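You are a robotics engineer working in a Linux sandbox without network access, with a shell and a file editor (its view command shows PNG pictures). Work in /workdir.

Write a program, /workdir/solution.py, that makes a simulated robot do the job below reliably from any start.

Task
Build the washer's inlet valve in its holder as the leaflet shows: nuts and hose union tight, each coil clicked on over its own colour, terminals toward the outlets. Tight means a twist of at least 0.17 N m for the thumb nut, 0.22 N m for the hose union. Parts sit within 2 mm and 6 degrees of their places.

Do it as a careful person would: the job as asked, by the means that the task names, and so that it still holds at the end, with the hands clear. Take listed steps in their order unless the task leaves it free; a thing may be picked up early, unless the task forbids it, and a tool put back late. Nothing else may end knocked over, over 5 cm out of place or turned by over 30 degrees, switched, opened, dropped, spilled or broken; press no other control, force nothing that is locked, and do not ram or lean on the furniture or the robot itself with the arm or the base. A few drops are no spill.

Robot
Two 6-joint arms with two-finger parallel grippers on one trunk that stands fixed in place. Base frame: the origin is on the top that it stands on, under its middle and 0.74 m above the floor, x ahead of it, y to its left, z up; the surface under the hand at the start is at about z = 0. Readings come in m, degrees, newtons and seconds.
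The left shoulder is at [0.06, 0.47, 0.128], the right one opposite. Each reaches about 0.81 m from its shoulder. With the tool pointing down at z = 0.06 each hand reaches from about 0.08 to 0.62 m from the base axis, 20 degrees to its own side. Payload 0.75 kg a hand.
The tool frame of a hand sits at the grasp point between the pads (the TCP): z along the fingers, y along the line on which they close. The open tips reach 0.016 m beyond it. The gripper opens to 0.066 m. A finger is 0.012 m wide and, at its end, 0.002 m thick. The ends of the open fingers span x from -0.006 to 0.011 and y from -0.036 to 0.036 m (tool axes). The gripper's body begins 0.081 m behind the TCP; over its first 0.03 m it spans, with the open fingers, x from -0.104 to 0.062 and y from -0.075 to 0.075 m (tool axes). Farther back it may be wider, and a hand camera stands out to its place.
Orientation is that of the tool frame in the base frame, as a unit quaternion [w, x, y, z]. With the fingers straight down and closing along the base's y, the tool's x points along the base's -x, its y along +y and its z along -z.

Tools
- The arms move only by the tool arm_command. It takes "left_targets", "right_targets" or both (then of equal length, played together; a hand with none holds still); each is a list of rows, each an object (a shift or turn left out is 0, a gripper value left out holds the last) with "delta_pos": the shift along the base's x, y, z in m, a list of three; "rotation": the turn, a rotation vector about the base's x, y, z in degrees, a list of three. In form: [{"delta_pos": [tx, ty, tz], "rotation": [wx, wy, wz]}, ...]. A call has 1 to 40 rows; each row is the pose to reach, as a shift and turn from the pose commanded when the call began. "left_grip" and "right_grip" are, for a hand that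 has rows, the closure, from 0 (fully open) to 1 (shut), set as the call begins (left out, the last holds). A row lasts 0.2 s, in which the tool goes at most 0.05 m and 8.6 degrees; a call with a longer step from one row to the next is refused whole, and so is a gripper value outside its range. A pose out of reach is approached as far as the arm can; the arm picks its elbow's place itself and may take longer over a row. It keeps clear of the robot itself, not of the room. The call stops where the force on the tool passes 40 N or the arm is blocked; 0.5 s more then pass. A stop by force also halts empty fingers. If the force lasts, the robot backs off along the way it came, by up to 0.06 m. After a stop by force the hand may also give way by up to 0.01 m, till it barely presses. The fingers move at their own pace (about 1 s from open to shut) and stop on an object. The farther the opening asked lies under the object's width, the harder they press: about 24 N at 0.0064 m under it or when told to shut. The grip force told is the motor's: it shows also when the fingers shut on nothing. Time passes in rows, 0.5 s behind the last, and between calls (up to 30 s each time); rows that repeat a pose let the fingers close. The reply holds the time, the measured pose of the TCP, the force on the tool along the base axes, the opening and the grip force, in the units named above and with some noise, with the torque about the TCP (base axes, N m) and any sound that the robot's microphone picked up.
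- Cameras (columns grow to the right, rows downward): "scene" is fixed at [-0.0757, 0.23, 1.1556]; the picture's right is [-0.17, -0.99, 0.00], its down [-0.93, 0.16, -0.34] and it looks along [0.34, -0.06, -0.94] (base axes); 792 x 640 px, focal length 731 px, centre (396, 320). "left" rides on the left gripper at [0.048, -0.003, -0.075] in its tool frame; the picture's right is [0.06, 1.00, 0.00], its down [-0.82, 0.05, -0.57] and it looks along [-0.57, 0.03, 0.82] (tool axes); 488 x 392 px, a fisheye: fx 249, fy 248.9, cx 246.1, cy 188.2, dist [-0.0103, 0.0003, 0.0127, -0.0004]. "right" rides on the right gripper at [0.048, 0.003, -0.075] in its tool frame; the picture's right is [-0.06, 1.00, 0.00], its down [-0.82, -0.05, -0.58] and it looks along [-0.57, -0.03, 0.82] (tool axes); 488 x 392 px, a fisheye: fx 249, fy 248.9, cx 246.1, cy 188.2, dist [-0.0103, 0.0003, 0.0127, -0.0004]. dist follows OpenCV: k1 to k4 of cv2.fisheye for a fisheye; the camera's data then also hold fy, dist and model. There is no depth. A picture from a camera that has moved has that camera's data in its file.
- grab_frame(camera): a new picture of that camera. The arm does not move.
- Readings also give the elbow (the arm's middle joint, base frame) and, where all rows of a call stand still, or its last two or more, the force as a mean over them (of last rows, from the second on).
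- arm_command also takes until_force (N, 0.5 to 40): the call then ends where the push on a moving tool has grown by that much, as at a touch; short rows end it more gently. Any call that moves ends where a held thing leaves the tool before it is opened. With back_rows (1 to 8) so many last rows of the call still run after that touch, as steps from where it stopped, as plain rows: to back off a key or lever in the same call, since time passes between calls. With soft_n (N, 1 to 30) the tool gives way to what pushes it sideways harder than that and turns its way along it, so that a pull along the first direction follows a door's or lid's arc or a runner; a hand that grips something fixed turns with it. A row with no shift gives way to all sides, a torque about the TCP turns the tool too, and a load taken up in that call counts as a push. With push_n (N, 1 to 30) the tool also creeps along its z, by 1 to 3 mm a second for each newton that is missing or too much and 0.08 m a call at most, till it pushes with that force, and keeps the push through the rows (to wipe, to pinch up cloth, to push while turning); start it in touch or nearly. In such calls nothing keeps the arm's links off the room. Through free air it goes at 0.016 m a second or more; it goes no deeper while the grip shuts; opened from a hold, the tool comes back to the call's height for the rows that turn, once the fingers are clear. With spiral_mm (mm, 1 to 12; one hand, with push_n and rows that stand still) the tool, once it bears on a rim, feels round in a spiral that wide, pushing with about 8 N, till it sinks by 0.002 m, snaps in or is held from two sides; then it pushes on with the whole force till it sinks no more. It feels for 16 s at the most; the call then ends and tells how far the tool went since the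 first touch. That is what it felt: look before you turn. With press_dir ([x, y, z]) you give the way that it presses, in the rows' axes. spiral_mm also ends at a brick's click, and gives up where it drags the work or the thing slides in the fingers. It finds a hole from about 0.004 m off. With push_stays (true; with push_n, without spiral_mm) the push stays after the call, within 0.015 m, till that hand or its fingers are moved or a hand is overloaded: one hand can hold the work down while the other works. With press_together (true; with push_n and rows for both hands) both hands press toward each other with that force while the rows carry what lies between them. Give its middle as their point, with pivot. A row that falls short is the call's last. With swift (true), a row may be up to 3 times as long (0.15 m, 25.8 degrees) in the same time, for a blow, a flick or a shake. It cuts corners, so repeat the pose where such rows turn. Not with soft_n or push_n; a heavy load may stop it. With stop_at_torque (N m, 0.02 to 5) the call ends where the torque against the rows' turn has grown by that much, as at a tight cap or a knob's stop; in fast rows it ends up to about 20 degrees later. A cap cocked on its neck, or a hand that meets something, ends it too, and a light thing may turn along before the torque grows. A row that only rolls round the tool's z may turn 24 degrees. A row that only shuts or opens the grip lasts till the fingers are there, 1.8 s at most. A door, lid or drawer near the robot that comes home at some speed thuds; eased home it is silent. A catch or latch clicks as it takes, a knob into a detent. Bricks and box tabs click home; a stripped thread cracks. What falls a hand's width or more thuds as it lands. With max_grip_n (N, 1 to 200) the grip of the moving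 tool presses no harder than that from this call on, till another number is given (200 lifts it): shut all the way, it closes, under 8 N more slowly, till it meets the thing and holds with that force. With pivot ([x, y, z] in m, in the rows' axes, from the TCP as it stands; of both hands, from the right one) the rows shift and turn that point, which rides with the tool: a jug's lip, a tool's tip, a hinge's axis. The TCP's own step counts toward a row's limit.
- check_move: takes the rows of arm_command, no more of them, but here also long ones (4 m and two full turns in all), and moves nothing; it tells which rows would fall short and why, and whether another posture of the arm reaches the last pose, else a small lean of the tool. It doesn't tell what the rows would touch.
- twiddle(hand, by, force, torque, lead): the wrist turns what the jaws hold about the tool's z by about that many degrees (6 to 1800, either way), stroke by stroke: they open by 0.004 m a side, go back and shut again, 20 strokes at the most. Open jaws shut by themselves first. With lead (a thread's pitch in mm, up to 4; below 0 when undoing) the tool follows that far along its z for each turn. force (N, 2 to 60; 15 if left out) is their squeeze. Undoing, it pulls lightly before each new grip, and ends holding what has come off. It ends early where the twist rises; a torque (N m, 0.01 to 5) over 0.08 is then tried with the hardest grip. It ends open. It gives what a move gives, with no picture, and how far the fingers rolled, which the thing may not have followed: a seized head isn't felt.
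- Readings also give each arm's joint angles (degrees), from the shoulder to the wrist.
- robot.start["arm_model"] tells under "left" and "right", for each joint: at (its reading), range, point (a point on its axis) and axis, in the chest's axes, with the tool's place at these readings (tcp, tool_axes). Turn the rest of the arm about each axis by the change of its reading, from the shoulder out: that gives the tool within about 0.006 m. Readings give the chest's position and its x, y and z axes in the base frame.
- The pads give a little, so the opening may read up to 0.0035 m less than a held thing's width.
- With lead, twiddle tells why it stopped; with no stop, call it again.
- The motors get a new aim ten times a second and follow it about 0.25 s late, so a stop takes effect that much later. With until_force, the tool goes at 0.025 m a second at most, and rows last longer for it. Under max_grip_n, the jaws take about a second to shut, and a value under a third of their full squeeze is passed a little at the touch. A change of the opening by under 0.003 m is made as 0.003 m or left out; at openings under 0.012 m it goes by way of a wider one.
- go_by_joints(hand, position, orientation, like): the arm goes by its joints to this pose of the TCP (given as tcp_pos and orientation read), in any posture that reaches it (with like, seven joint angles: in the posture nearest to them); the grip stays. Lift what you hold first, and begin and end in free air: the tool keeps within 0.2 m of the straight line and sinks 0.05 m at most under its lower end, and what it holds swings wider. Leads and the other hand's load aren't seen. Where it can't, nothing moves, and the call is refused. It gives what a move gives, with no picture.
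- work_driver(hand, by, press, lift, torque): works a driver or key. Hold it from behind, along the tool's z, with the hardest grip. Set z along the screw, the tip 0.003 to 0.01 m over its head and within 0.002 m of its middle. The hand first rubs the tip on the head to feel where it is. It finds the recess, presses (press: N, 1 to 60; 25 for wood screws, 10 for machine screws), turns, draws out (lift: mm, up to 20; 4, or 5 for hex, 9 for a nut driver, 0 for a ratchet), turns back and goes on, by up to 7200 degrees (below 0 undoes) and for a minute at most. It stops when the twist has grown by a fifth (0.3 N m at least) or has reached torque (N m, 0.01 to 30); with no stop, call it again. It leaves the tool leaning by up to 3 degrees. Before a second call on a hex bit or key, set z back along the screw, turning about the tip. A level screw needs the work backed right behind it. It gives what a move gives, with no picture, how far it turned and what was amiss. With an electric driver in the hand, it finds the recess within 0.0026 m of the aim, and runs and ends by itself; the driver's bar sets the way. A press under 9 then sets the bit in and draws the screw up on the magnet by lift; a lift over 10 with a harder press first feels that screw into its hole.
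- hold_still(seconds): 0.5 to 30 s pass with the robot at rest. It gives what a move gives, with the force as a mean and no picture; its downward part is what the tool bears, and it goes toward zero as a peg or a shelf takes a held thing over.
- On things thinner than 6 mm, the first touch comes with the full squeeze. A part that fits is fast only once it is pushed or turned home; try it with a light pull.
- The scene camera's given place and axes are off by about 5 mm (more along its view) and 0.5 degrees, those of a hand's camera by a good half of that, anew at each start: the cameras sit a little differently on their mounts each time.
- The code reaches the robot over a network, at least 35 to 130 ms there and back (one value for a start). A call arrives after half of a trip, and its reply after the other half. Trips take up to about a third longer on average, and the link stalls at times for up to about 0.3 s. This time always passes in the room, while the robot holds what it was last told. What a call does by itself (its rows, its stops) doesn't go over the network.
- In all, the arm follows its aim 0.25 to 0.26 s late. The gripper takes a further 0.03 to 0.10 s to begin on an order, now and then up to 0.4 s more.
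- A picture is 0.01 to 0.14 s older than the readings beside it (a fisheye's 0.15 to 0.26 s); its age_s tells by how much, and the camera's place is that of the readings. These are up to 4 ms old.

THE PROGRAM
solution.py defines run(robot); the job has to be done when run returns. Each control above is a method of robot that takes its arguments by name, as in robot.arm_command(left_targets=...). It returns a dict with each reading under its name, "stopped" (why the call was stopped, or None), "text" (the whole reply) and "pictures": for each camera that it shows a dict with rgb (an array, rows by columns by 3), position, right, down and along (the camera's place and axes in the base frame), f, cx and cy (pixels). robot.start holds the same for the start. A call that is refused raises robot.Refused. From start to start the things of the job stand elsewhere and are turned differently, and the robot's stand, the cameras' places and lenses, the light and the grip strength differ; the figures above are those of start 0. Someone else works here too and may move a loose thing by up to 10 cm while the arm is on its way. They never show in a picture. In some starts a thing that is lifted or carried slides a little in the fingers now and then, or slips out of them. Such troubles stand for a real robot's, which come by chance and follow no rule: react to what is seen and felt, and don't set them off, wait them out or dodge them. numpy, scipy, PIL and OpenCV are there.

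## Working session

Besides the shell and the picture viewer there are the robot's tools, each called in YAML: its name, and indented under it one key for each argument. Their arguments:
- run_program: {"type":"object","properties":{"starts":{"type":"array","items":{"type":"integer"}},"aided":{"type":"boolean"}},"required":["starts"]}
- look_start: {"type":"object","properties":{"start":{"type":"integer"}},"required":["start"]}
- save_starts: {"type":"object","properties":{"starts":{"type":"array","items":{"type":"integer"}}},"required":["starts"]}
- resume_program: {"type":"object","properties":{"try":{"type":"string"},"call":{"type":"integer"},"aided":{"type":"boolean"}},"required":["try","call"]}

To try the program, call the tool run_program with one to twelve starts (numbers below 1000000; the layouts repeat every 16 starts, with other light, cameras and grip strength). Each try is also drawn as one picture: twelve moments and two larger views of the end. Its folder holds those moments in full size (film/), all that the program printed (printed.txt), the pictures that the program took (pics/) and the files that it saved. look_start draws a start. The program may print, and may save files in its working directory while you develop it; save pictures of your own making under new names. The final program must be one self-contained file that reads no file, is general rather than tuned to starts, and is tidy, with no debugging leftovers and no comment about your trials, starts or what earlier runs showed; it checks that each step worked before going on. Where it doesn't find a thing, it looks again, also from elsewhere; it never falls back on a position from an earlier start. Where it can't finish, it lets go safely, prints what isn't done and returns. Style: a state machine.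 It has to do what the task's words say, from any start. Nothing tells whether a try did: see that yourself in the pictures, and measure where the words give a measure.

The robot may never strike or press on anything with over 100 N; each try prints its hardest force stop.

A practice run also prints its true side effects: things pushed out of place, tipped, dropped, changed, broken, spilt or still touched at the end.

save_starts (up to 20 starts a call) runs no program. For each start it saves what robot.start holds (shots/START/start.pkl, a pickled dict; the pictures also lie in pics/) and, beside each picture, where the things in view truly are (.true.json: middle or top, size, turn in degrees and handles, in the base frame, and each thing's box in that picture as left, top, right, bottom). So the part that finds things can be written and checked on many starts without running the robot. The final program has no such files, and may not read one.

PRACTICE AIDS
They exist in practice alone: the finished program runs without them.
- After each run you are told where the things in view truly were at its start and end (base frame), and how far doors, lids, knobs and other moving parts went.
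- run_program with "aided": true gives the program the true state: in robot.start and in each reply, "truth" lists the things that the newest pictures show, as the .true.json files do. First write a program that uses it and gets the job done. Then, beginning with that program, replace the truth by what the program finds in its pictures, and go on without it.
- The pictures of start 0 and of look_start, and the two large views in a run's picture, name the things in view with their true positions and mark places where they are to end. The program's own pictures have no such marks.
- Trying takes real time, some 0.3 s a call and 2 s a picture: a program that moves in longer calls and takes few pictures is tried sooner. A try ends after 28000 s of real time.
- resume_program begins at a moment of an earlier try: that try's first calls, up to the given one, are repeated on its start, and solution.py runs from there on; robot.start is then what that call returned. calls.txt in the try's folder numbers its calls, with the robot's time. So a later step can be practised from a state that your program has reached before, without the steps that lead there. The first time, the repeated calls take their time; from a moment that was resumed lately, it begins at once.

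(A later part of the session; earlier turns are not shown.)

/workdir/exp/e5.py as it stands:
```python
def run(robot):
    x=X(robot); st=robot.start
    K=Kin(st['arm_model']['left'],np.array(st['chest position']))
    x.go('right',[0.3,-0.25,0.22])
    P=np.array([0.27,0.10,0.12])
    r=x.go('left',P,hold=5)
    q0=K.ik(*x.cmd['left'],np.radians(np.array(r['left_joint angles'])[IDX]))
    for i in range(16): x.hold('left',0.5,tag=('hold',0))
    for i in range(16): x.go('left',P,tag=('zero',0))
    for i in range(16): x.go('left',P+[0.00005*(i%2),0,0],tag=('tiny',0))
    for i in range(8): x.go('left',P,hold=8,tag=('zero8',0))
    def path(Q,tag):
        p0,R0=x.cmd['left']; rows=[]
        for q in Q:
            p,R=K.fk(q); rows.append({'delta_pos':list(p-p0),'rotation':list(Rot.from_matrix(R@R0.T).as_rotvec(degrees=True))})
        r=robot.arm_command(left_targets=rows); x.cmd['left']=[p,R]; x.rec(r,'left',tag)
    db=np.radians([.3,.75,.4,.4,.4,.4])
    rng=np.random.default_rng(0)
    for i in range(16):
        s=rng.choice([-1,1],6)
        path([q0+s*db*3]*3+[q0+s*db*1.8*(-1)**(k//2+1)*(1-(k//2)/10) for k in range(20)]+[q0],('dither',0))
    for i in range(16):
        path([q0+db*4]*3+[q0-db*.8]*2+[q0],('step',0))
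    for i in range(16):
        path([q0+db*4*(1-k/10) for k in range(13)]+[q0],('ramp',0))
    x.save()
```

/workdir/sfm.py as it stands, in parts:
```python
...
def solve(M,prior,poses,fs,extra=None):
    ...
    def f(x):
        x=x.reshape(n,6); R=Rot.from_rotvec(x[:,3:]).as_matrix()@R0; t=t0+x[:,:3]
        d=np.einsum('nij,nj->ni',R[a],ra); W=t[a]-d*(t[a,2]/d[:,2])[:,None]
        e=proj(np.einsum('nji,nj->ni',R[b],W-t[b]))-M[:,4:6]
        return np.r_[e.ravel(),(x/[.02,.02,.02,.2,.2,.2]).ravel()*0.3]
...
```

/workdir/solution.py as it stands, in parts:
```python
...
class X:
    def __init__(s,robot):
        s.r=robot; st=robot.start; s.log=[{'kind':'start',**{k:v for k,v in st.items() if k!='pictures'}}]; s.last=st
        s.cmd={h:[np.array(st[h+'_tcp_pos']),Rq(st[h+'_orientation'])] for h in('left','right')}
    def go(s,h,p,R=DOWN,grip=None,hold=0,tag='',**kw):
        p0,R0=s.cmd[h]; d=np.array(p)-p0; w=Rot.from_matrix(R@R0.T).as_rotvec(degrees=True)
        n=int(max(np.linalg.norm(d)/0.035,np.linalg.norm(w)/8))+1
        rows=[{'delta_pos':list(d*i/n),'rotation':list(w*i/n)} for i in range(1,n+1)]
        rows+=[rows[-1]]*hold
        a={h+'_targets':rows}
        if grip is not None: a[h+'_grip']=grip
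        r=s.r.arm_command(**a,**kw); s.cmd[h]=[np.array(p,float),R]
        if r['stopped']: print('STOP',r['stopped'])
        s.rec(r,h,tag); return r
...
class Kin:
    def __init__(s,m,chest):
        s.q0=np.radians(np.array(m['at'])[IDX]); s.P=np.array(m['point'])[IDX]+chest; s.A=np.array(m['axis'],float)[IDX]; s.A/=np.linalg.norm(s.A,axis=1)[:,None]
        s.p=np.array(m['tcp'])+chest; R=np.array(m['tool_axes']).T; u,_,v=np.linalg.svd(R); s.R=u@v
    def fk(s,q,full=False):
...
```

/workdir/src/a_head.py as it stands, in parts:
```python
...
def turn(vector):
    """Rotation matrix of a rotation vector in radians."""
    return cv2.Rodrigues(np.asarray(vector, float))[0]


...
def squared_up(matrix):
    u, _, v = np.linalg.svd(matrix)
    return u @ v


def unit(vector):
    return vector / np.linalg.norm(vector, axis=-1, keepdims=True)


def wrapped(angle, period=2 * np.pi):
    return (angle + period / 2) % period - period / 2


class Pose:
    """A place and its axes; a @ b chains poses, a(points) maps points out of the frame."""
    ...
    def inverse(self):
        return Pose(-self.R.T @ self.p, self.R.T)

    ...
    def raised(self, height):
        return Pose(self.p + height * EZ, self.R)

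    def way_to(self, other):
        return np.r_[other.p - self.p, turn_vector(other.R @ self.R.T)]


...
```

View /workdir/v/m.png

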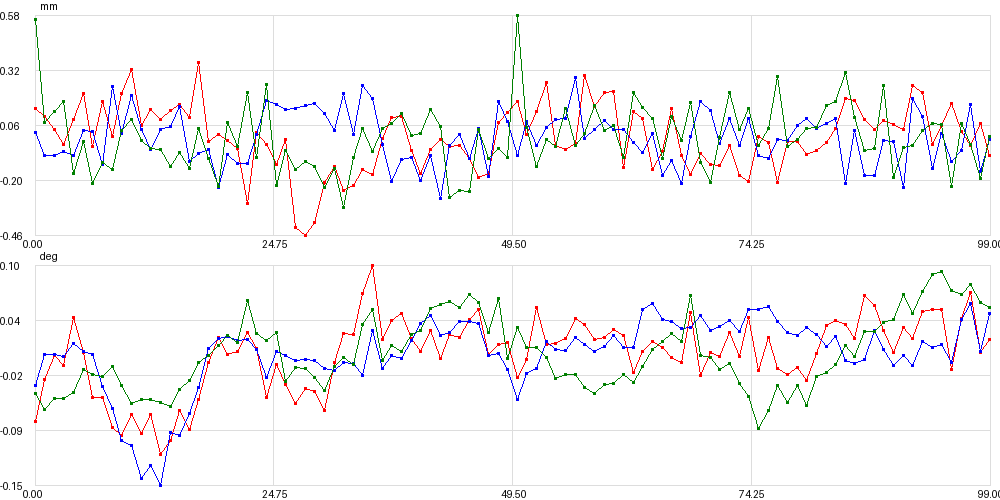

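```bash
cd /workdir
cat > src/c_view.py <<'EOF'


# ---------------------------------------------------------------- pictures

def camera_pose(picture):
    return Pose(picture["position"], squared_up(np.array([picture["right"], picture["down"], picture["along"]]).T))


class Lens:
    """Maps between pixels and rays in the camera's frame."""

    def __init__(self, picture):
        self.focal = np.array([picture["f"], picture.get("fy", picture["f"])])
        self.centre = np.array([picture["cx"], picture["cy"]])
        self.fisheye = picture.get("model") == "fisheye"
        self.dist = [float(k) for k in picture.get("dist", (0, 0, 0, 0))]

    def stretch(self, angle):
        k, t = self.dist, angle * angle
        return 1 + t * (k[0] + t * (k[1] + t * (k[2] + t * k[3])))

    def pixels(self, points):
        if not self.fisheye:
            return points[..., :2] / np.maximum(points[..., 2:], 1e-6) * self.focal + self.centre
        off = np.hypot(points[..., 0], points[..., 1]) + 1e-12
        angle = np.minimum(np.arctan2(off, points[..., 2]), 1.5)
        return points[..., :2] * (angle * self.stretch(angle) / off)[..., None] * self.focal + self.centre

    def rays(self, pixels):
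        flat = (np.asarray(pixels, float) - self.centre) / self.focal
        if not self.fisheye:
            return unit(np.concatenate([flat, np.ones_like(flat[..., :1])], -1))
        off = np.linalg.norm(flat, axis=-1, keepdims=True) + 1e-12
        angle = off
        for _ in range(8):
            angle = off / self.stretch(angle)
        return np.concatenate([flat * np.sin(angle) / off, np.cos(angle)], -1)


class View:
    """A picture, with the arm's joint readings at that time where the camera rides on an arm."""

    def __init__(self, picture, arm=None):
        self.rgb, self.lens, self.arm = picture["rgb"], Lens(picture), arm
        self.told = camera_pose(picture)
        self.image = cv2.GaussianBlur(self.rgb.astype(np.float32), (0, 0), 0.6)
        if arm:
            self.joints, self.opening = arm.joints, arm.opening
        self.place()

    def place(self):
        """Works out where the camera truly was, by the arm's present calibration."""
        self.pose = self.told
        if self.arm:
            self.joints = self.arm.chain.solve(self.told @ self.arm.told_mount.inverse, self.joints)
            self.tool = self.arm.chain.pose(self.joints + self.arm.offsets)
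            self.pose = self.tool @ self.arm.mount

    def pixels(self, points):
        return self.lens.pixels((np.asarray(points) - self.pose.p) @ self.pose.R)

    def on_level(self, pixels, z):
        """Where the rays through these pixels meet the level z."""
        rays = self.lens.rays(pixels) @ self.pose.R.T
        return self.pose.p + rays * ((z - self.pose.p[2]) / np.minimum(rays[..., 2:], -1e-3))
EOF
cat > src/d_arm.py <<'EOF'


# ---------------------------------------------------------------- arms

class Trouble(Exception):
    """A step did not work out."""


class OutOfReach(Trouble):
    pass


POINTING_DOWN = np.diag([-1.0, 1.0, -1.0])


def hand_axes(yaw, pitch=0.0):
    """Fingers down with the camera looking along the heading yaw; pitch swings the tips that way."""
    return turn(yaw * EZ) @ turn(-pitch * EY) @ POINTING_DOWN


def heading_and_lean(axes):
    swing = np.cross(-EZ, axes[:, 2])
    lean = swing / np.sinc(np.arccos(np.clip(-axes[2, 2], -1, 1)) / np.pi)
    return Pose(R=turn(-lean) @ axes @ POINTING_DOWN).yaw, lean


class Chain:
    """The kinematics of an arm's six moving joints."""

    def __init__(self, model, chest):
        self.used = [i for i, (low, high) in enumerate(model["range"]) if high > low]
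        self.start = np.radians(model["at"])[self.used]
        self.limits = np.radians(model["range"])[self.used]
        self.points = chest(np.array(model["point"])[self.used])
        self.axes = unit(np.array(model["axis"], float)[self.used]) @ chest.R.T
        self.tool = chest @ Pose(model["tcp"], squared_up(np.array(model["tool_axes"]).T))

    def links(self, joints):
        moved, points, axes = Pose(), [], []
        for point, axis, angle in zip(self.points, self.axes, joints - self.start):
            points.append(moved(point))
            axes.append(moved.R @ axis)
            rotation = turn(axis * angle)
            moved = moved @ Pose(point - rotation @ point, rotation)
        return moved @ self.tool, np.array(points), np.array(axes)

    def pose(self, joints):
        return self.links(joints)[0]

    def jacobian(self, joints, held=Pose()):
        tool, points, axes = self.links(joints)
        pose = tool @ held
        return pose, np.vstack([np.cross(axes, pose.p - points).T, axes.T])

    def solve(self, goal, joints):
        for _ in range(40):
            pose, jacobian = self.jacobian(joints)
            way = pose.way_to(goal)
            if np.abs(way).max() < 1e-6:
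                return joints
            step = np.linalg.solve(jacobian.T @ jacobian + 1e-7 * np.eye(6), jacobian.T @ way)
            joints = joints + step * min(1, 0.3 / np.abs(step).max())
        raise OutOfReach("a pose is out of reach")


class Arm:
    """One arm. Poses are true ones: the joints' offsets and friction are allowed for here."""

    BAND = np.array([0.22, 0.62, 0.36, 0.28, 0.33, 0.28]) * DEG     # lead at which friction lets a joint go
    STRAIGHT_ELBOW = 26 * DEG

    def __init__(self, robot, side):
        start = robot.start
        self.robot, self.side = robot, side
        self.chain = Chain(start["arm_model"][side], Pose(start["chest position"], np.array(start["chest axes"]).T))
        self.shoulder = self.chain.points[1]
        self.offsets = np.zeros(6)
        self.read(start)
        self.mount = self.told_mount = self.chain.pose(self.joints).inverse @ camera_pose(start["pictures"][side])
        self.aim = self.joints.copy()       # joint angles of the commanded pose
        self.slack = np.zeros(6)            # aim less reading at which friction bears no load

    def read(self, reply):
        """Takes the joint angles that agree best with all of the readings."""
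        joints = np.radians(reply[self.side + "_joint angles"])[self.chain.used]
        w, x, y, z = reply[self.side + "_orientation"]
        told = Pose(reply[self.side + "_tcp_pos"], Rotation.from_quat([x, y, z, w]).as_matrix())
        pose, jacobian = self.chain.jacobian(joints)
        weights = np.repeat([1 / (0.06 * MM), 1 / (0.06 * DEG)], 3)
        system = np.vstack([jacobian * weights[:, None], np.eye(6) / (0.035 * DEG)])
        self.joints = joints + np.linalg.lstsq(system, np.r_[pose.way_to(told) * weights, np.zeros(6)], rcond=None)[0]
        self.opening = reply[self.side + "_opening"]
        self.reply = reply

    @property
    def pose(self):
        return self.chain.pose(self.joints + self.offsets)

    def azimuth(self, point):
        return np.arctan2(point[1] - self.shoulder[1], point[0] - self.shoulder[0])

    def radius(self, point):
        return np.hypot(*(point[:2] - self.shoulder[:2]))

    def view(self):
        return View(self.robot.grab_frame(camera=self.side)["pictures"][self.side], self)

    def wait(self, seconds=0.5):
        self.read(self.robot.hold_still(seconds=seconds))

    def send(self, aims, grip=None, **options):
        """Plays these joint aims as rows; tells whether they ran to their end."""
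        for first in range(0, len(aims), 40):
            commanded = self.chain.pose(self.aim)
            ways = [commanded.way_to(self.chain.pose(aim)) for aim in aims[first:first + 40]]
            options[self.side + "_targets"] = [
                {"delta_pos": way[:3].tolist(), "rotation": np.degrees(way[3:]).tolist()} for way in ways]
            if grip is not None:
                options[self.side + "_grip"] = float(grip)
            self.read(self.robot.arm_command(**options))
            self.aim = aims[first + len(ways) - 1]
            if self.reply["stopped"] or "out of reach" in self.reply["text"]:
                self.aim = self.joints.copy()
                return False
        return True

    def polar(self, pose):
        heading, lean = heading_and_lean(pose.R)
        azimuth = self.azimuth(pose.p)
        return np.r_[self.radius(pose.p), azimuth, pose.p[2], wrapped(heading - azimuth), turn(-azimuth * EZ) @ lean]

    def unpolar(self, values):
        radius, azimuth, z, heading = values[:4]
        swing = turn(azimuth * EZ)
        place = np.r_[(self.shoulder + radius * swing[:, 0])[:2], z]
        return Pose(place, swing @ turn(values[4:]) @ hand_axes(heading))

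    def plan(self, goals, pace=0.035):
        """Joint readings, one a row, on a way round the shoulder through these poses."""
        joints, last, path = self.joints + self.offsets, self.pose, []
        for goal in goals:
            a, b = self.polar(last), self.polar(goal)
            length = np.linalg.norm([b[0] - a[0], max(a[0], b[0]) * (b[1] - a[1]), b[2] - a[2]])
            swing = abs(b[1] - a[1] + b[3] - a[3]) + np.linalg.norm(b[4:] - a[4:]) + 0.5 * abs(b[1] - a[1])
            count = int(max(length / pace, swing / (6.5 * DEG))) + 1
            for share in np.arange(1, count + 1) / count:
                joints = self.chain.solve(self.unpolar(a + share * (b - a)), joints)
                path.append(joints - self.offsets)
            last = goal
        path = np.array(path)
        low, high = self.chain.limits.T
        if (path < low + 2 * DEG).any() or (path > high - 2 * DEG).any() or path[-1, 2] < self.STRAIGHT_ELBOW:
            raise OutOfReach("a pose is beyond the joints' range")
        return path

    def reaches(self, *goals):
        try:
            self.plan(goals)
        except OutOfReach:
            return False
        return True

    def move(self, *goals, pace=0.035, grip=None, free=True, **options):
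        """Goes through these poses. free tells that nothing is touched, so that the slack can be learnt."""
        path = self.plan(goals, pace)
        before = path[-2] if len(path) > 1 else self.joints
        path = np.vstack([path[:-1], before + np.outer([0.6, 0.88, 1], path[-1] - before)])
        recent = path - np.vstack([np.tile(self.joints, (4, 1)), path])[:len(path)]
        way = np.clip(recent / (0.15 * DEG), -1, 1)
        aims = path + self.slack + way * self.BAND
        rest = path[-1] + self.slack
        if not self.send(list(aims) + [aims[-1], rest], grip, **options):
            raise Trouble("the %s arm was stopped: %s" % (self.side, self.reply["stopped"]))
        if free:
            self.slack += 0.8 * (path[-1] - self.joints) * (np.abs(way[-1]) > 0.9)

    def nudge(self, change):
        """Shifts some joints by a little, while friction keeps the others where they are."""
        before, way = self.joints, np.sign(change)
        peak = before + change + self.slack + way * self.BAND * NUDGE
        self.send([peak, peak, before + change + self.slack])
        short = way * (before + change - self.joints)
        stuck = way * (self.joints - before) < 0.025 * DEG
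        self.slack += way * np.where(stuck, np.maximum(0.5 * short, 0) + RAMP, 0.5 * short)

    def settle(self, goal, held=Pose(), side=0.3 * MM, height=1.0 * MM, tilt=0.6 * DEG, yaw=0.8 * DEG, tries=40):
        """Nudges till the frame held (in the tool's) lies that near the goal; tells whether it does."""
        tolerance = np.array([side, side, height, tilt, tilt, yaw])
        for attempt in range(tries):
            pose, jacobian = self.chain.jacobian(self.joints + self.offsets, held)
            error = pose.way_to(goal) / tolerance
            if max(np.hypot(*error[:2]), abs(error[2]), np.hypot(*error[3:5]), abs(error[5])) < 1:
                self.tries = attempt
                return True
            self.nudge(fewest_joints(jacobian / tolerance[:, None], error))
        self.tries = tries
        return False


NUDGE = 0.8
RAMP = 0.04 * DEG


def fewest_joints(jacobian, error):
    """A small joint change that brings a scaled error well under one, moving as few joints as it can."""
    def best(chosen):
        part = jacobian[:, chosen]
        change = np.zeros(6)
        change[chosen] = np.linalg.solve(part.T @ part + np.eye(len(chosen)) / (2 * DEG) ** 2, part.T @ error)
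        return np.linalg.norm(error - jacobian @ change), change

    chosen = list(range(6))
    while len(chosen) > 1:
        fewer = min(([j for j in chosen if j != drop] for drop in chosen), key=lambda rest: best(rest)[0])
        if best(fewer)[0] > 0.75:
            break
        chosen = fewer
    return best(chosen)[1]
EOF
cat > src/e_calib.py <<'EOF'


# ---------------------------------------------------------------- calibration on the table's texture

CELL = 0.7 * MM
PATCH = 20


def table_mask(view):
    """Pixels that show the bare table."""
    total = view.image.sum(2) + 1
    green, blue = view.image[..., 1] / total, view.image[..., 2] / total
    return (blue > 0.385) & (blue < 0.56) & (green > 0.29) & (total > 150)


class TableMap:
    """The table's fine texture in a view, as seen from straight above on a grid that all views share."""

    SIZE = 640

    def __init__(self, view):
        middle = view.pose.p + 0.3 * view.pose.p[2] * view.pose.R[:, 2]
        self.corner = np.round(middle[:2] / CELL).astype(int) - self.SIZE // 2
        x, y = np.meshgrid(*(CELL * (self.corner[:, None] + np.arange(self.SIZE))), indexing="ij")
        points = np.stack([x, y, 0 * x], -1)
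        pixels = view.pixels(points).astype(np.float32)
        bare = cv2.erode(table_mask(view).astype(np.float32), np.ones((7, 7)))
        sharp = ((points - view.pose.p) ** 2).sum(2) < 0.45 * view.pose.p[2]
        self.valid = ((cv2.remap(bare, pixels, None, cv2.INTER_LINEAR) > 0.99) & sharp).astype(np.float32)
        shade = cv2.remap(np.log(view.image.sum(2) + 1), pixels, None, cv2.INTER_LINEAR) * self.valid
        fine, coarse = (cv2.GaussianBlur(shade, (0, 0), s) / (cv2.GaussianBlur(self.valid, (0, 0), s) + 1e-6)
                        for s in (1.2, 5))
        self.texture = (fine - coarse) * self.valid
        self.cover = cv2.blur(self.valid, (2 * PATCH + 1,) * 2)

    def covers(self, cell, margin):
        i, j = cell - self.corner
        return min(i, j) >= margin and max(i, j) < self.SIZE - margin and self.cover[i, j] > 0.97

    def patch(self, cell, half):
        i, j = cell - self.corner
        return self.texture[i - half:i + half + 1, j - half:j + half + 1]


def peak_offset(before, at, after):
    return 0.5 * (before - after) / np.minimum(before - 2 * at + after, -1e-9)


def match_table(views, search):
    """Rows of two views' numbers and the pixels at which both show the same spot of the table."""
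    maps, rows = [TableMap(view) for view in views], []
    low, high = np.min([m.corner for m in maps], 0), np.max([m.corner for m in maps], 0) + TableMap.SIZE
    for cell in np.stack(np.meshgrid(*map(np.arange, low, high, (30, 30))), -1).reshape(-1, 2):
        seen = [k for k, m in enumerate(maps) if m.covers(cell, PATCH + search)]
        if len(seen) < 2:
            continue
        spot = np.r_[cell * CELL, 0]
        a = min(seen, key=lambda k: np.linalg.norm(views[k].pose.p - spot))
        for b in seen:
            if b == a:
                continue
            score = cv2.matchTemplate(maps[b].patch(cell, PATCH + search), maps[a].patch(cell, PATCH),
                                      cv2.TM_CCOEFF_NORMED)
            i, j = np.unravel_index(score.argmax(), score.shape)
            if score[i, j] > 0.55 and 0 < min(i, j) and max(i, j) < 2 * search:
                shift = [i + peak_offset(*score[i - 1:i + 2, j]), j + peak_offset(*score[i, j - 1:j + 2]), search]
                rows.append([a, b, *views[a].pixels(spot), *views[b].pixels(spot + (np.array(shift) - search) * CELL)])
    return np.array(rows).reshape(-1, 6)


def calibrate(arms, views):
    """Finds the joints' offsets and the cameras' true mounts; returns the agreeing matches of each arm."""
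    spread = np.tile(np.r_[[2 * DEG] * 6, [3 * MM] * 3, [0.5 * DEG] * 3], len(arms))
    owner = np.array([arms.index(view.arm) for view in views])

    def settings(values):
        return [(v[:6], arm.told_mount.moved(v[6:9], v[9:])) for arm, v in zip(arms, values.reshape(-1, 12))]

    def misses(values):
        chosen = settings(values)
        poses = [view.arm.chain.pose(view.joints + chosen[k][0]) @ chosen[k][1] for view, k in zip(views, owner)]
        places, axes = np.array([pose.p for pose in poses]), np.array([pose.R for pose in poses])
        ray = np.einsum("nij,nj->ni", axes[a], first)
        spots = places[a] - ray * (places[a, 2:] / ray[:, 2:])
        return 250 * (unit(np.einsum("nji,nj->ni", axes[b], spots - places[b])) - second).ravel()

    values = np.zeros(len(spread))
    for search, noise in ((48, 1.5), (10, 0.7), (4, 0.4)):
        rows = match_table(views, search)
        if len(rows) < 30:
            return [0] * len(arms)
        a, b = rows[:, :2].T.astype(int)
        first = np.array([views[k].lens.rays(pixel) for k, pixel in zip(a, rows[:, 2:4])])
        second = np.array([views[k].lens.rays(pixel) for k, pixel in zip(b, rows[:, 4:6])])
        for scale in np.geomspace(search / 2, noise, 10):
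            miss = misses(values)
            jacobian = np.array([misses(values + 1e-6 * e) - miss for e in np.eye(len(values))]).T / 1e-6
            size = np.linalg.norm(miss.reshape(-1, 3), axis=1)
            weighted = jacobian.T / np.repeat(1 + (size / scale) ** 2, 3)
            values -= np.linalg.solve(weighted @ jacobian + np.diag(spread ** -2), weighted @ miss + values / spread ** 2)
        for arm, setting in zip(arms, settings(values)):
            arm.offsets, arm.mount = setting
        for view in views:
            view.place()
    calibrate.info = values, size, rows
    return [int(((size < 1) & (owner[a] == k) & (owner[b] == k)).sum()) for k in range(len(arms))]
EOF
cat > exp/rec.py <<'EOF'


# ---- development recorder
import pickle as _pk, traceback as _tb, time as _time
class Rec:
    def __init__(s, robot):
        s._r = robot; s.start = robot.start; s.Refused = robot.Refused; s.log = []; s.n = 0
    def __getattr__(s, name):
        f = getattr(s._r, name)
        def g(**k):
            r = f(**k); s.n += 1
            s.log.append({'n': s.n, 'call': name, 'args': k, 'reply': r}); return r
        return g
    def note(s, **k): s.log.append({'n': s.n, 'call': 'note', **k})
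    def save(s): _pk.dump({'start': s.start, 'log': s.log}, open('log.pkl', 'wb'))
def run(robot):
    rec = Rec(robot); globals()['REC'] = rec
    np.set_printoptions(precision=2, suppress=True, linewidth=200)
    try: main(rec)
    except Exception: print(_tb.format_exc()[-1500:])
    rec.save()
EOF
cat > mk.sh <<'EOF'
#!/bin/bash
cd /workdir
if [ "$1" = final ]; then cat src/*.py > solution.py; else (cat src/*.py | sed 's/^def run(robot)/def main(robot)/'; cat exp/rec.py "$@") > solution.py; fi
python3 -m py_compile solution.py
EOF
chmod +x mk.sh
cat > exp/e7.py <<'EOF'
def main(robot):
    global NUDGE,RAMP
    L,R=Arm(robot,'left'),Arm(robot,'right')
    def P(x,y,z,yaw=0,pitch=0): return Pose((x,y,z),hand_axes(yaw*DEG,pitch*DEG))
    views=[];mounts={L:[],R:[]}
    def look(a,*p):
        a.move(P(*p)); v=a.view(); views.append(v); mounts[a].append(a.told_mount.way_to(a.chain.pose(a.joints).inverse@v.told)); robot.note(kind='cal',side=a.side,p=p)
    R.read(L.reply)
    R.move(P(.3,-.3,.2))
    for p in [(.28,.08,.16,0,0),(.24,.2,.14,-60,-10),(.25,.33,.13,0,0),(.24,.3,.11,-90,10),(.16,.25,.1,-30,15),(.1,.24,.13,-90,0),(.12,.24,.11,-150,0),(.2,.2,.1,60,0),(.24,.25,.1,10,-20),(.27,.4,.11,-50,0),(.36,.05,.1,-40,10),(.3,-.02,.12,-110,0),(.36,.0,.08,20,0)]:
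        look(L,*p)
    L.move(P(.22,.36,.2)); R.read(L.reply)
    for p in [(.3,-.25,.15,0,0),(.42,-.2,.13,40,10),(.4,-.08,.11,0,0),(.36,-.02,.1,70,25),(.3,-.1,.13,110,0),(.2,-.1,.11,0,0),(.14,-.18,.13,90,0),(.2,-.2,.1,150,0),(.25,-.18,.1,-50,0),(.3,-.2,.1,20,-20),(.27,-.1,.1,70,25),(.3,-.2,.11,90,0)]:
        look(R,*p)
    R.move(P(.25,-.33,.2)); L.read(R.reply)
    for a in (L,R):
        m=np.mean(mounts[a],0); a.mount=a.told_mount=a.told_mount.moved(m[:3],m[3:])
    for v in views: v.place()
    t=_time.process_time(); n=calibrate([L,R],views); vals,size,rows=calibrate.info
    robot.note(kind='calib',vals=vals,mounts=[(a.told_mount.p,a.told_mount.R) for a in (L,R)])
    print('matches',n,len(rows),'med %.2f'%np.median(size),'cpu %.0f'%(_time.process_time()-t))
    for v in vals.reshape(2,12): print(np.degrees(v[:6]),v[6:9]*1000,np.degrees(v[9:]))
    for a in (L,R):
        for g in (.5,1.,0.):
            a.send([a.aim]*7,g); a.view(); robot.note(kind='grip',side=a.side)
    rng=np.random.default_rng(0); res={}
    for i in range(18):
        NUDGE,RAMP=[(.8,.04*DEG),(.5,.07*DEG),(1.1,.03*DEG)][i%3]
        g=P(rng.uniform(.2,.3),rng.uniform(0,.16),.08)
        L.move(g.raised(.03)); e0=L.pose.way_to(g.raised(.03)); L.move(g,pace=.01); e1=L.pose.way_to(g)
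        L.settle(g,height=1.5*MM,tries=25); robot.note(kind='settle',mode=i%3,e0=e0,e1=e1,tries=L.tries,slack=L.slack.copy()); res.setdefault(i%3,[]).append(L.tries)
    print(res)
EOF
./mk.sh exp/e7.py
```

```text
(no output)
```

run_program:
  starts: [11,5]

```text
start 11: the program ran to its end; ended at 415 s after 260 calls; force stops 0; side effects: none; picture: runs/009_start11/film.png
truly, at the start (base frame, m): valve body middle [0.279, 0.349, 0.024], turned -99.0 degrees; diaphragm middle [0.001, 0.173, 0.008], turned -82.0 degrees; plunger middle [0.009, -0.154, 0.02], turned -82.0 degrees; guide tube middle [0.276, 0.112, 0.021], turned -98.0 degrees; diaphragm middle [0.032, 0.218, 0.008], turned -112.0 degrees; plunger middle [0.015, -0.193, 0.02], turned -82.0 degrees; guide tube middle [0.151, 0.205, 0.021], turned -86.0 degrees; diaphragm middle [0.042, 0.316, 0.008], turned -80.0 degrees; plunger middle [0.02, -0.233, 0.02], turned -82.0 degrees; guide tube middle [0.045, 0.268, 0.021], turned -106.0 degrees; clamp plate middle [0.336, -0.268, 0.016], turned -69.0 degrees; inlet strainer middle [0.162, 0.314, 0.014], turned -102.0 degrees; seal ring middle [0.027, -0.279, 0.025], turned -82.0 degrees; red coil middle [0.159, -0.275, 0.013], turned -122.0 degrees; yellow coil middle [0.155, -0.163, 0.013], turned -105.0 degrees; green coil middle [0.092, -0.186, 0.013], turned -83.0 degrees
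truly, at the end (base frame, m): valve body middle [0.279, 0.349, 0.024], turned -99.0 degrees; diaphragm middle [0.001, 0.173, 0.008], turned -82.0 degrees; plunger middle [0.009, -0.154, 0.02], turned -82.0 degrees; guide tube middle [0.276, 0.112, 0.021], turned -98.0 degrees; diaphragm middle [0.032, 0.218, 0.008], turned -112.0 degrees; plunger middle [0.015, -0.193, 0.02], turned -82.0 degrees; guide tube middle [0.151, 0.205, 0.021], turned -86.0 degrees; diaphragm middle [0.042, 0.316, 0.008], turned -80.0 degrees; plunger middle [0.02, -0.233, 0.02], turned -82.0 degrees; guide tube middle [0.045, 0.268, 0.021], turned -106.0 degrees; clamp plate middle [0.336, -0.268, 0.016], turned -69.0 degrees; inlet strainer middle [0.162, 0.314, 0.014], turned -102.0 degrees; seal ring middle [0.027, -0.279, 0.025], turned -82.0 degrees; red coil middle [0.159, -0.275, 0.013], turned -122.0 degrees; yellow coil middle [0.155, -0.163, 0.013], turned -105.0 degrees; green coil middle [0.092, -0.186, 0.013], turned -83.0 degrees
matches [420, 450] 1167 med 0.37 cpu 7
[-1.16 -0.1   0.11  0.95  0.25 -0.17] [ 0.92 -2.52 -0.94] [0.09 0.38 0.07]
[-0.09 -0.26  0.03  2.27 -3.02 -1.24] [-4.41 -0.7  -0.9 ] [-0.23 -0.21 -0.07]
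{0: [7, 2, 3, 2, 19, 10], 1: [2, 11, 3, 2, 13, 8], 2: [5, 25, 2, 22, 21, 2]}

start 5: the program ran to its end; ended at 336 s after 208 calls; force stops 0; side effects: none; picture: runs/009_start5/film.png
truly, at the start (base frame, m): valve body middle [0.443, 0.389, 0.024], turned -91.0 degrees; diaphragm middle [0.351, 0.297, 0.008], turned -117.0 degrees; plunger middle [0.163, -0.014, 0.02], turned -78.0 degrees; guide tube middle [0.42, 0.213, 0.021], turned -118.0 degrees; diaphragm middle [0.271, 0.25, 0.008], turned -61.0 degrees; plunger middle [0.171, -0.053, 0.02], turned -78.0 degrees; guide tube middle [0.19, 0.318, 0.021], turned -127.0 degrees; diaphragm middle [0.23, 0.368, 0.008], turned -98.0 degrees; plunger middle [0.179, -0.092, 0.02], turned -78.0 degrees; guide tube middle [0.308, 0.376, 0.021], turned -119.0 degrees; clamp plate middle [0.513, -0.12, 0.016], turned -63.0 degrees; inlet strainer middle [0.314, 0.46, 0.014], turned -107.0 degrees; seal ring middle [0.189, -0.138, 0.025], turned -78.0 degrees; red coil middle [0.339, -0.261, 0.013], turned -68.0 degrees; yellow coil middle [0.304, -0.094, 0.013], turned -118.0 degrees; green coil middle [0.342, -0.193, 0.013], turned -115.0 degrees
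truly, at the end (base frame, m): valve body middle [0.443, 0.389, 0.024], turned -91.0 degrees; diaphragm middle [0.351, 0.297, 0.008], turned -117.0 degrees; plunger middle [0.163, -0.014, 0.02], turned -78.0 degrees; guide tube middle [0.42, 0.213, 0.021], turned -118.0 degrees; diaphragm middle [0.271, 0.25, 0.008], turned -61.0 degrees; plunger middle [0.171, -0.053, 0.02], turned -78.0 degrees; guide tube middle [0.19, 0.318, 0.021], turned -127.0 degrees; diaphragm middle [0.23, 0.368, 0.008], turned -98.0 degrees; plunger middle [0.179, -0.092, 0.02], turned -78.0 degrees; guide tube middle [0.308, 0.376, 0.021], turned -119.0 degrees; clamp plate middle [0.513, -0.12, 0.016], turned -63.0 degrees; inlet strainer middle [0.314, 0.46, 0.014], turned -107.0 degrees; seal ring middle [0.189, -0.138, 0.025], turned -78.0 degrees; red coil middle [0.339, -0.261, 0.013], turned -68.0 degrees; yellow coil middle [0.304, -0.094, 0.013], turned -118.0 degrees; green coil middle [0.342, -0.193, 0.013], turned -115.0 degrees
matches [336, 382] 1026 med 0.61 cpu 7
[ 0.65  0.12  0.14 -2.88  0.75 -1.86] [-1.81  0.85 -1.18] [ 0.17 -0.2   0.1 ]
[-0.52 -0.16 -0.37  2.09  0.59  0.01] [-1.25 -0.21  0.98] [-0.18 -0.1   0.  ]
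{0: [8, 0, 18, 1, 5, 4], 1: [3, 6, 3, 7, 2, 8], 2: [6, 1, 5, 22, 2, 6]}
```

```bash
cd /workdir && ls -la . src exp runs && cat mk.sh
```

```text
.:
total 89808
drwxr-xr-x 10 agent agent     4096 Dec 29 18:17 .
drwxr-xr-x 22 root  root      4096 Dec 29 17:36 ..
drwxr-xr-x  2 agent agent     4096 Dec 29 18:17 __pycache__
-rw-r--r--  1 agent agent     1115 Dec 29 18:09 an5.py
-rw-r--r--  1 agent agent     4432 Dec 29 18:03 dev.py
-rw-r--r--  1 agent agent     2560 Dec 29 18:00 errfit.py
drwxr-xr-x  2 agent agent     4096 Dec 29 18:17 exp
-rw-r--r--  1 agent agent      916 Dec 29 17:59 geo.py
-rw-r--r--  1 agent agent     1302 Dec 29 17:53 kin.py
-rwxr-xr-x  1 agent agent      214 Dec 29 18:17 mk.sh
-rw-r--r--  1 agent agent      568 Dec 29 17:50 mont.py
drwxr-xr-x  2 agent agent     4096 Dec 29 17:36 pics
-rw-r--r--  1 agent agent      983 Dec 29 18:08 plot.py
drwxr-xr-x 12 agent agent     4096 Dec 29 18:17 runs
-rw-r--r--  1 agent agent     4031 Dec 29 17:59 sfm.py
-rw-r--r--  1 agent agent 45910437 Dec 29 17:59 sfm0.pkl
-rw-r--r--  1 agent agent 45932283 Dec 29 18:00 sfm1.pkl
drwxr-xr-x 18 agent agent     4096 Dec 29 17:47 shots
-rw-r--r--  1 agent agent    27321 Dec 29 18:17 solution.py
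drwxr-xr-x  2 agent agent     4096 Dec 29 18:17 src
drwxr-xr-x  3 agent agent     4096 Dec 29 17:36 start0
-rw-r--r--  1 agent agent     1087 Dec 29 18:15 t.py
drwxr-xr-x  2 agent agent     4096 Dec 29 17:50 v

exp:
total 44
drwxr-xr-x  2 agent agent 4096 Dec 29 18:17 .
drwxr-xr-x 10 agent agent 4096 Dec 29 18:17 ..
-rw-r--r--  1 agent agent 1625 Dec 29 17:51 base.py
-rw-r--r--  1 agent agent  452 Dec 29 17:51 e2.py
-rw-r--r--  1 agent agent 2077 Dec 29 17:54 e3.py
-rw-r--r--  1 agent agent  520 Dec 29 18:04 e4.py
-rw-r--r--  1 agent agent 1249 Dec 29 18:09 e5.py
-rw-r--r--  1 agent agent  701 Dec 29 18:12 e6.py
-rw-r--r--  1 agent agent 2163 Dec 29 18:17 e7.py
-rw-r--r--  1 agent agent 1026 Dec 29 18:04 kin_part.py
-rw-r--r--  1 agent agent  798 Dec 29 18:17 rec.py

runs:
total 48
drwxr-xr-x 12 agent agent 4096 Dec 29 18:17 .
drwxr-xr-x 10 agent agent 4096 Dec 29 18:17 ..
drwxr-xr-x  3 agent agent 4096 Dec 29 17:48 002_start5
drwxr-xr-x  4 agent agent 4096 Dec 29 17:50 003_start0
drwxr-xr-x  4 agent agent 4096 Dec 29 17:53 004_start0
drwxr-xr-x  4 agent agent 4096 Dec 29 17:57 005_start0
drwxr-xr-x  4 agent agent 4096 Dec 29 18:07 006_start0
drwxr-xr-x  4 agent agent 4096 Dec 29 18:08 006_start1
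drwxr-xr-x  4 agent agent 4096 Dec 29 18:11 007_start0
drwxr-xr-x  4 agent agent 4096 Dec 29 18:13 008_start0
drwxr-xr-x  4 agent agent 4096 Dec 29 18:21 009_start11
drwxr-xr-x  4 agent agent 4096 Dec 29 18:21 009_start5

src:
total 44
drwxr-xr-x  2 agent agent 4096 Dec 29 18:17 .
drwxr-xr-x 10 agent agent 4096 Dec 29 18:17 ..
-rw-r--r--  1 agent agent 1895 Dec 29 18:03 a_head.py
-rw-r--r--  1 agent agent 4582 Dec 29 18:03 b_shapes.py
-rw-r--r--  1 agent agent 2788 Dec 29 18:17 c_view.py
-rw-r--r--  1 agent agent 9761 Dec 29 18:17 d_arm.py
-rw-r--r--  1 agent agent 5334 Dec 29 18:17 e_calib.py
#!/bin/bash
cd /workdir
if [ "$1" = final ]; then cat src/*.py > solution.py; else (cat src/*.py | sed 's/^def run(robot)/def main(robot)/'; cat exp/rec.py "$@") > solution.py; fi
python3 -m py_compile solution.py
```

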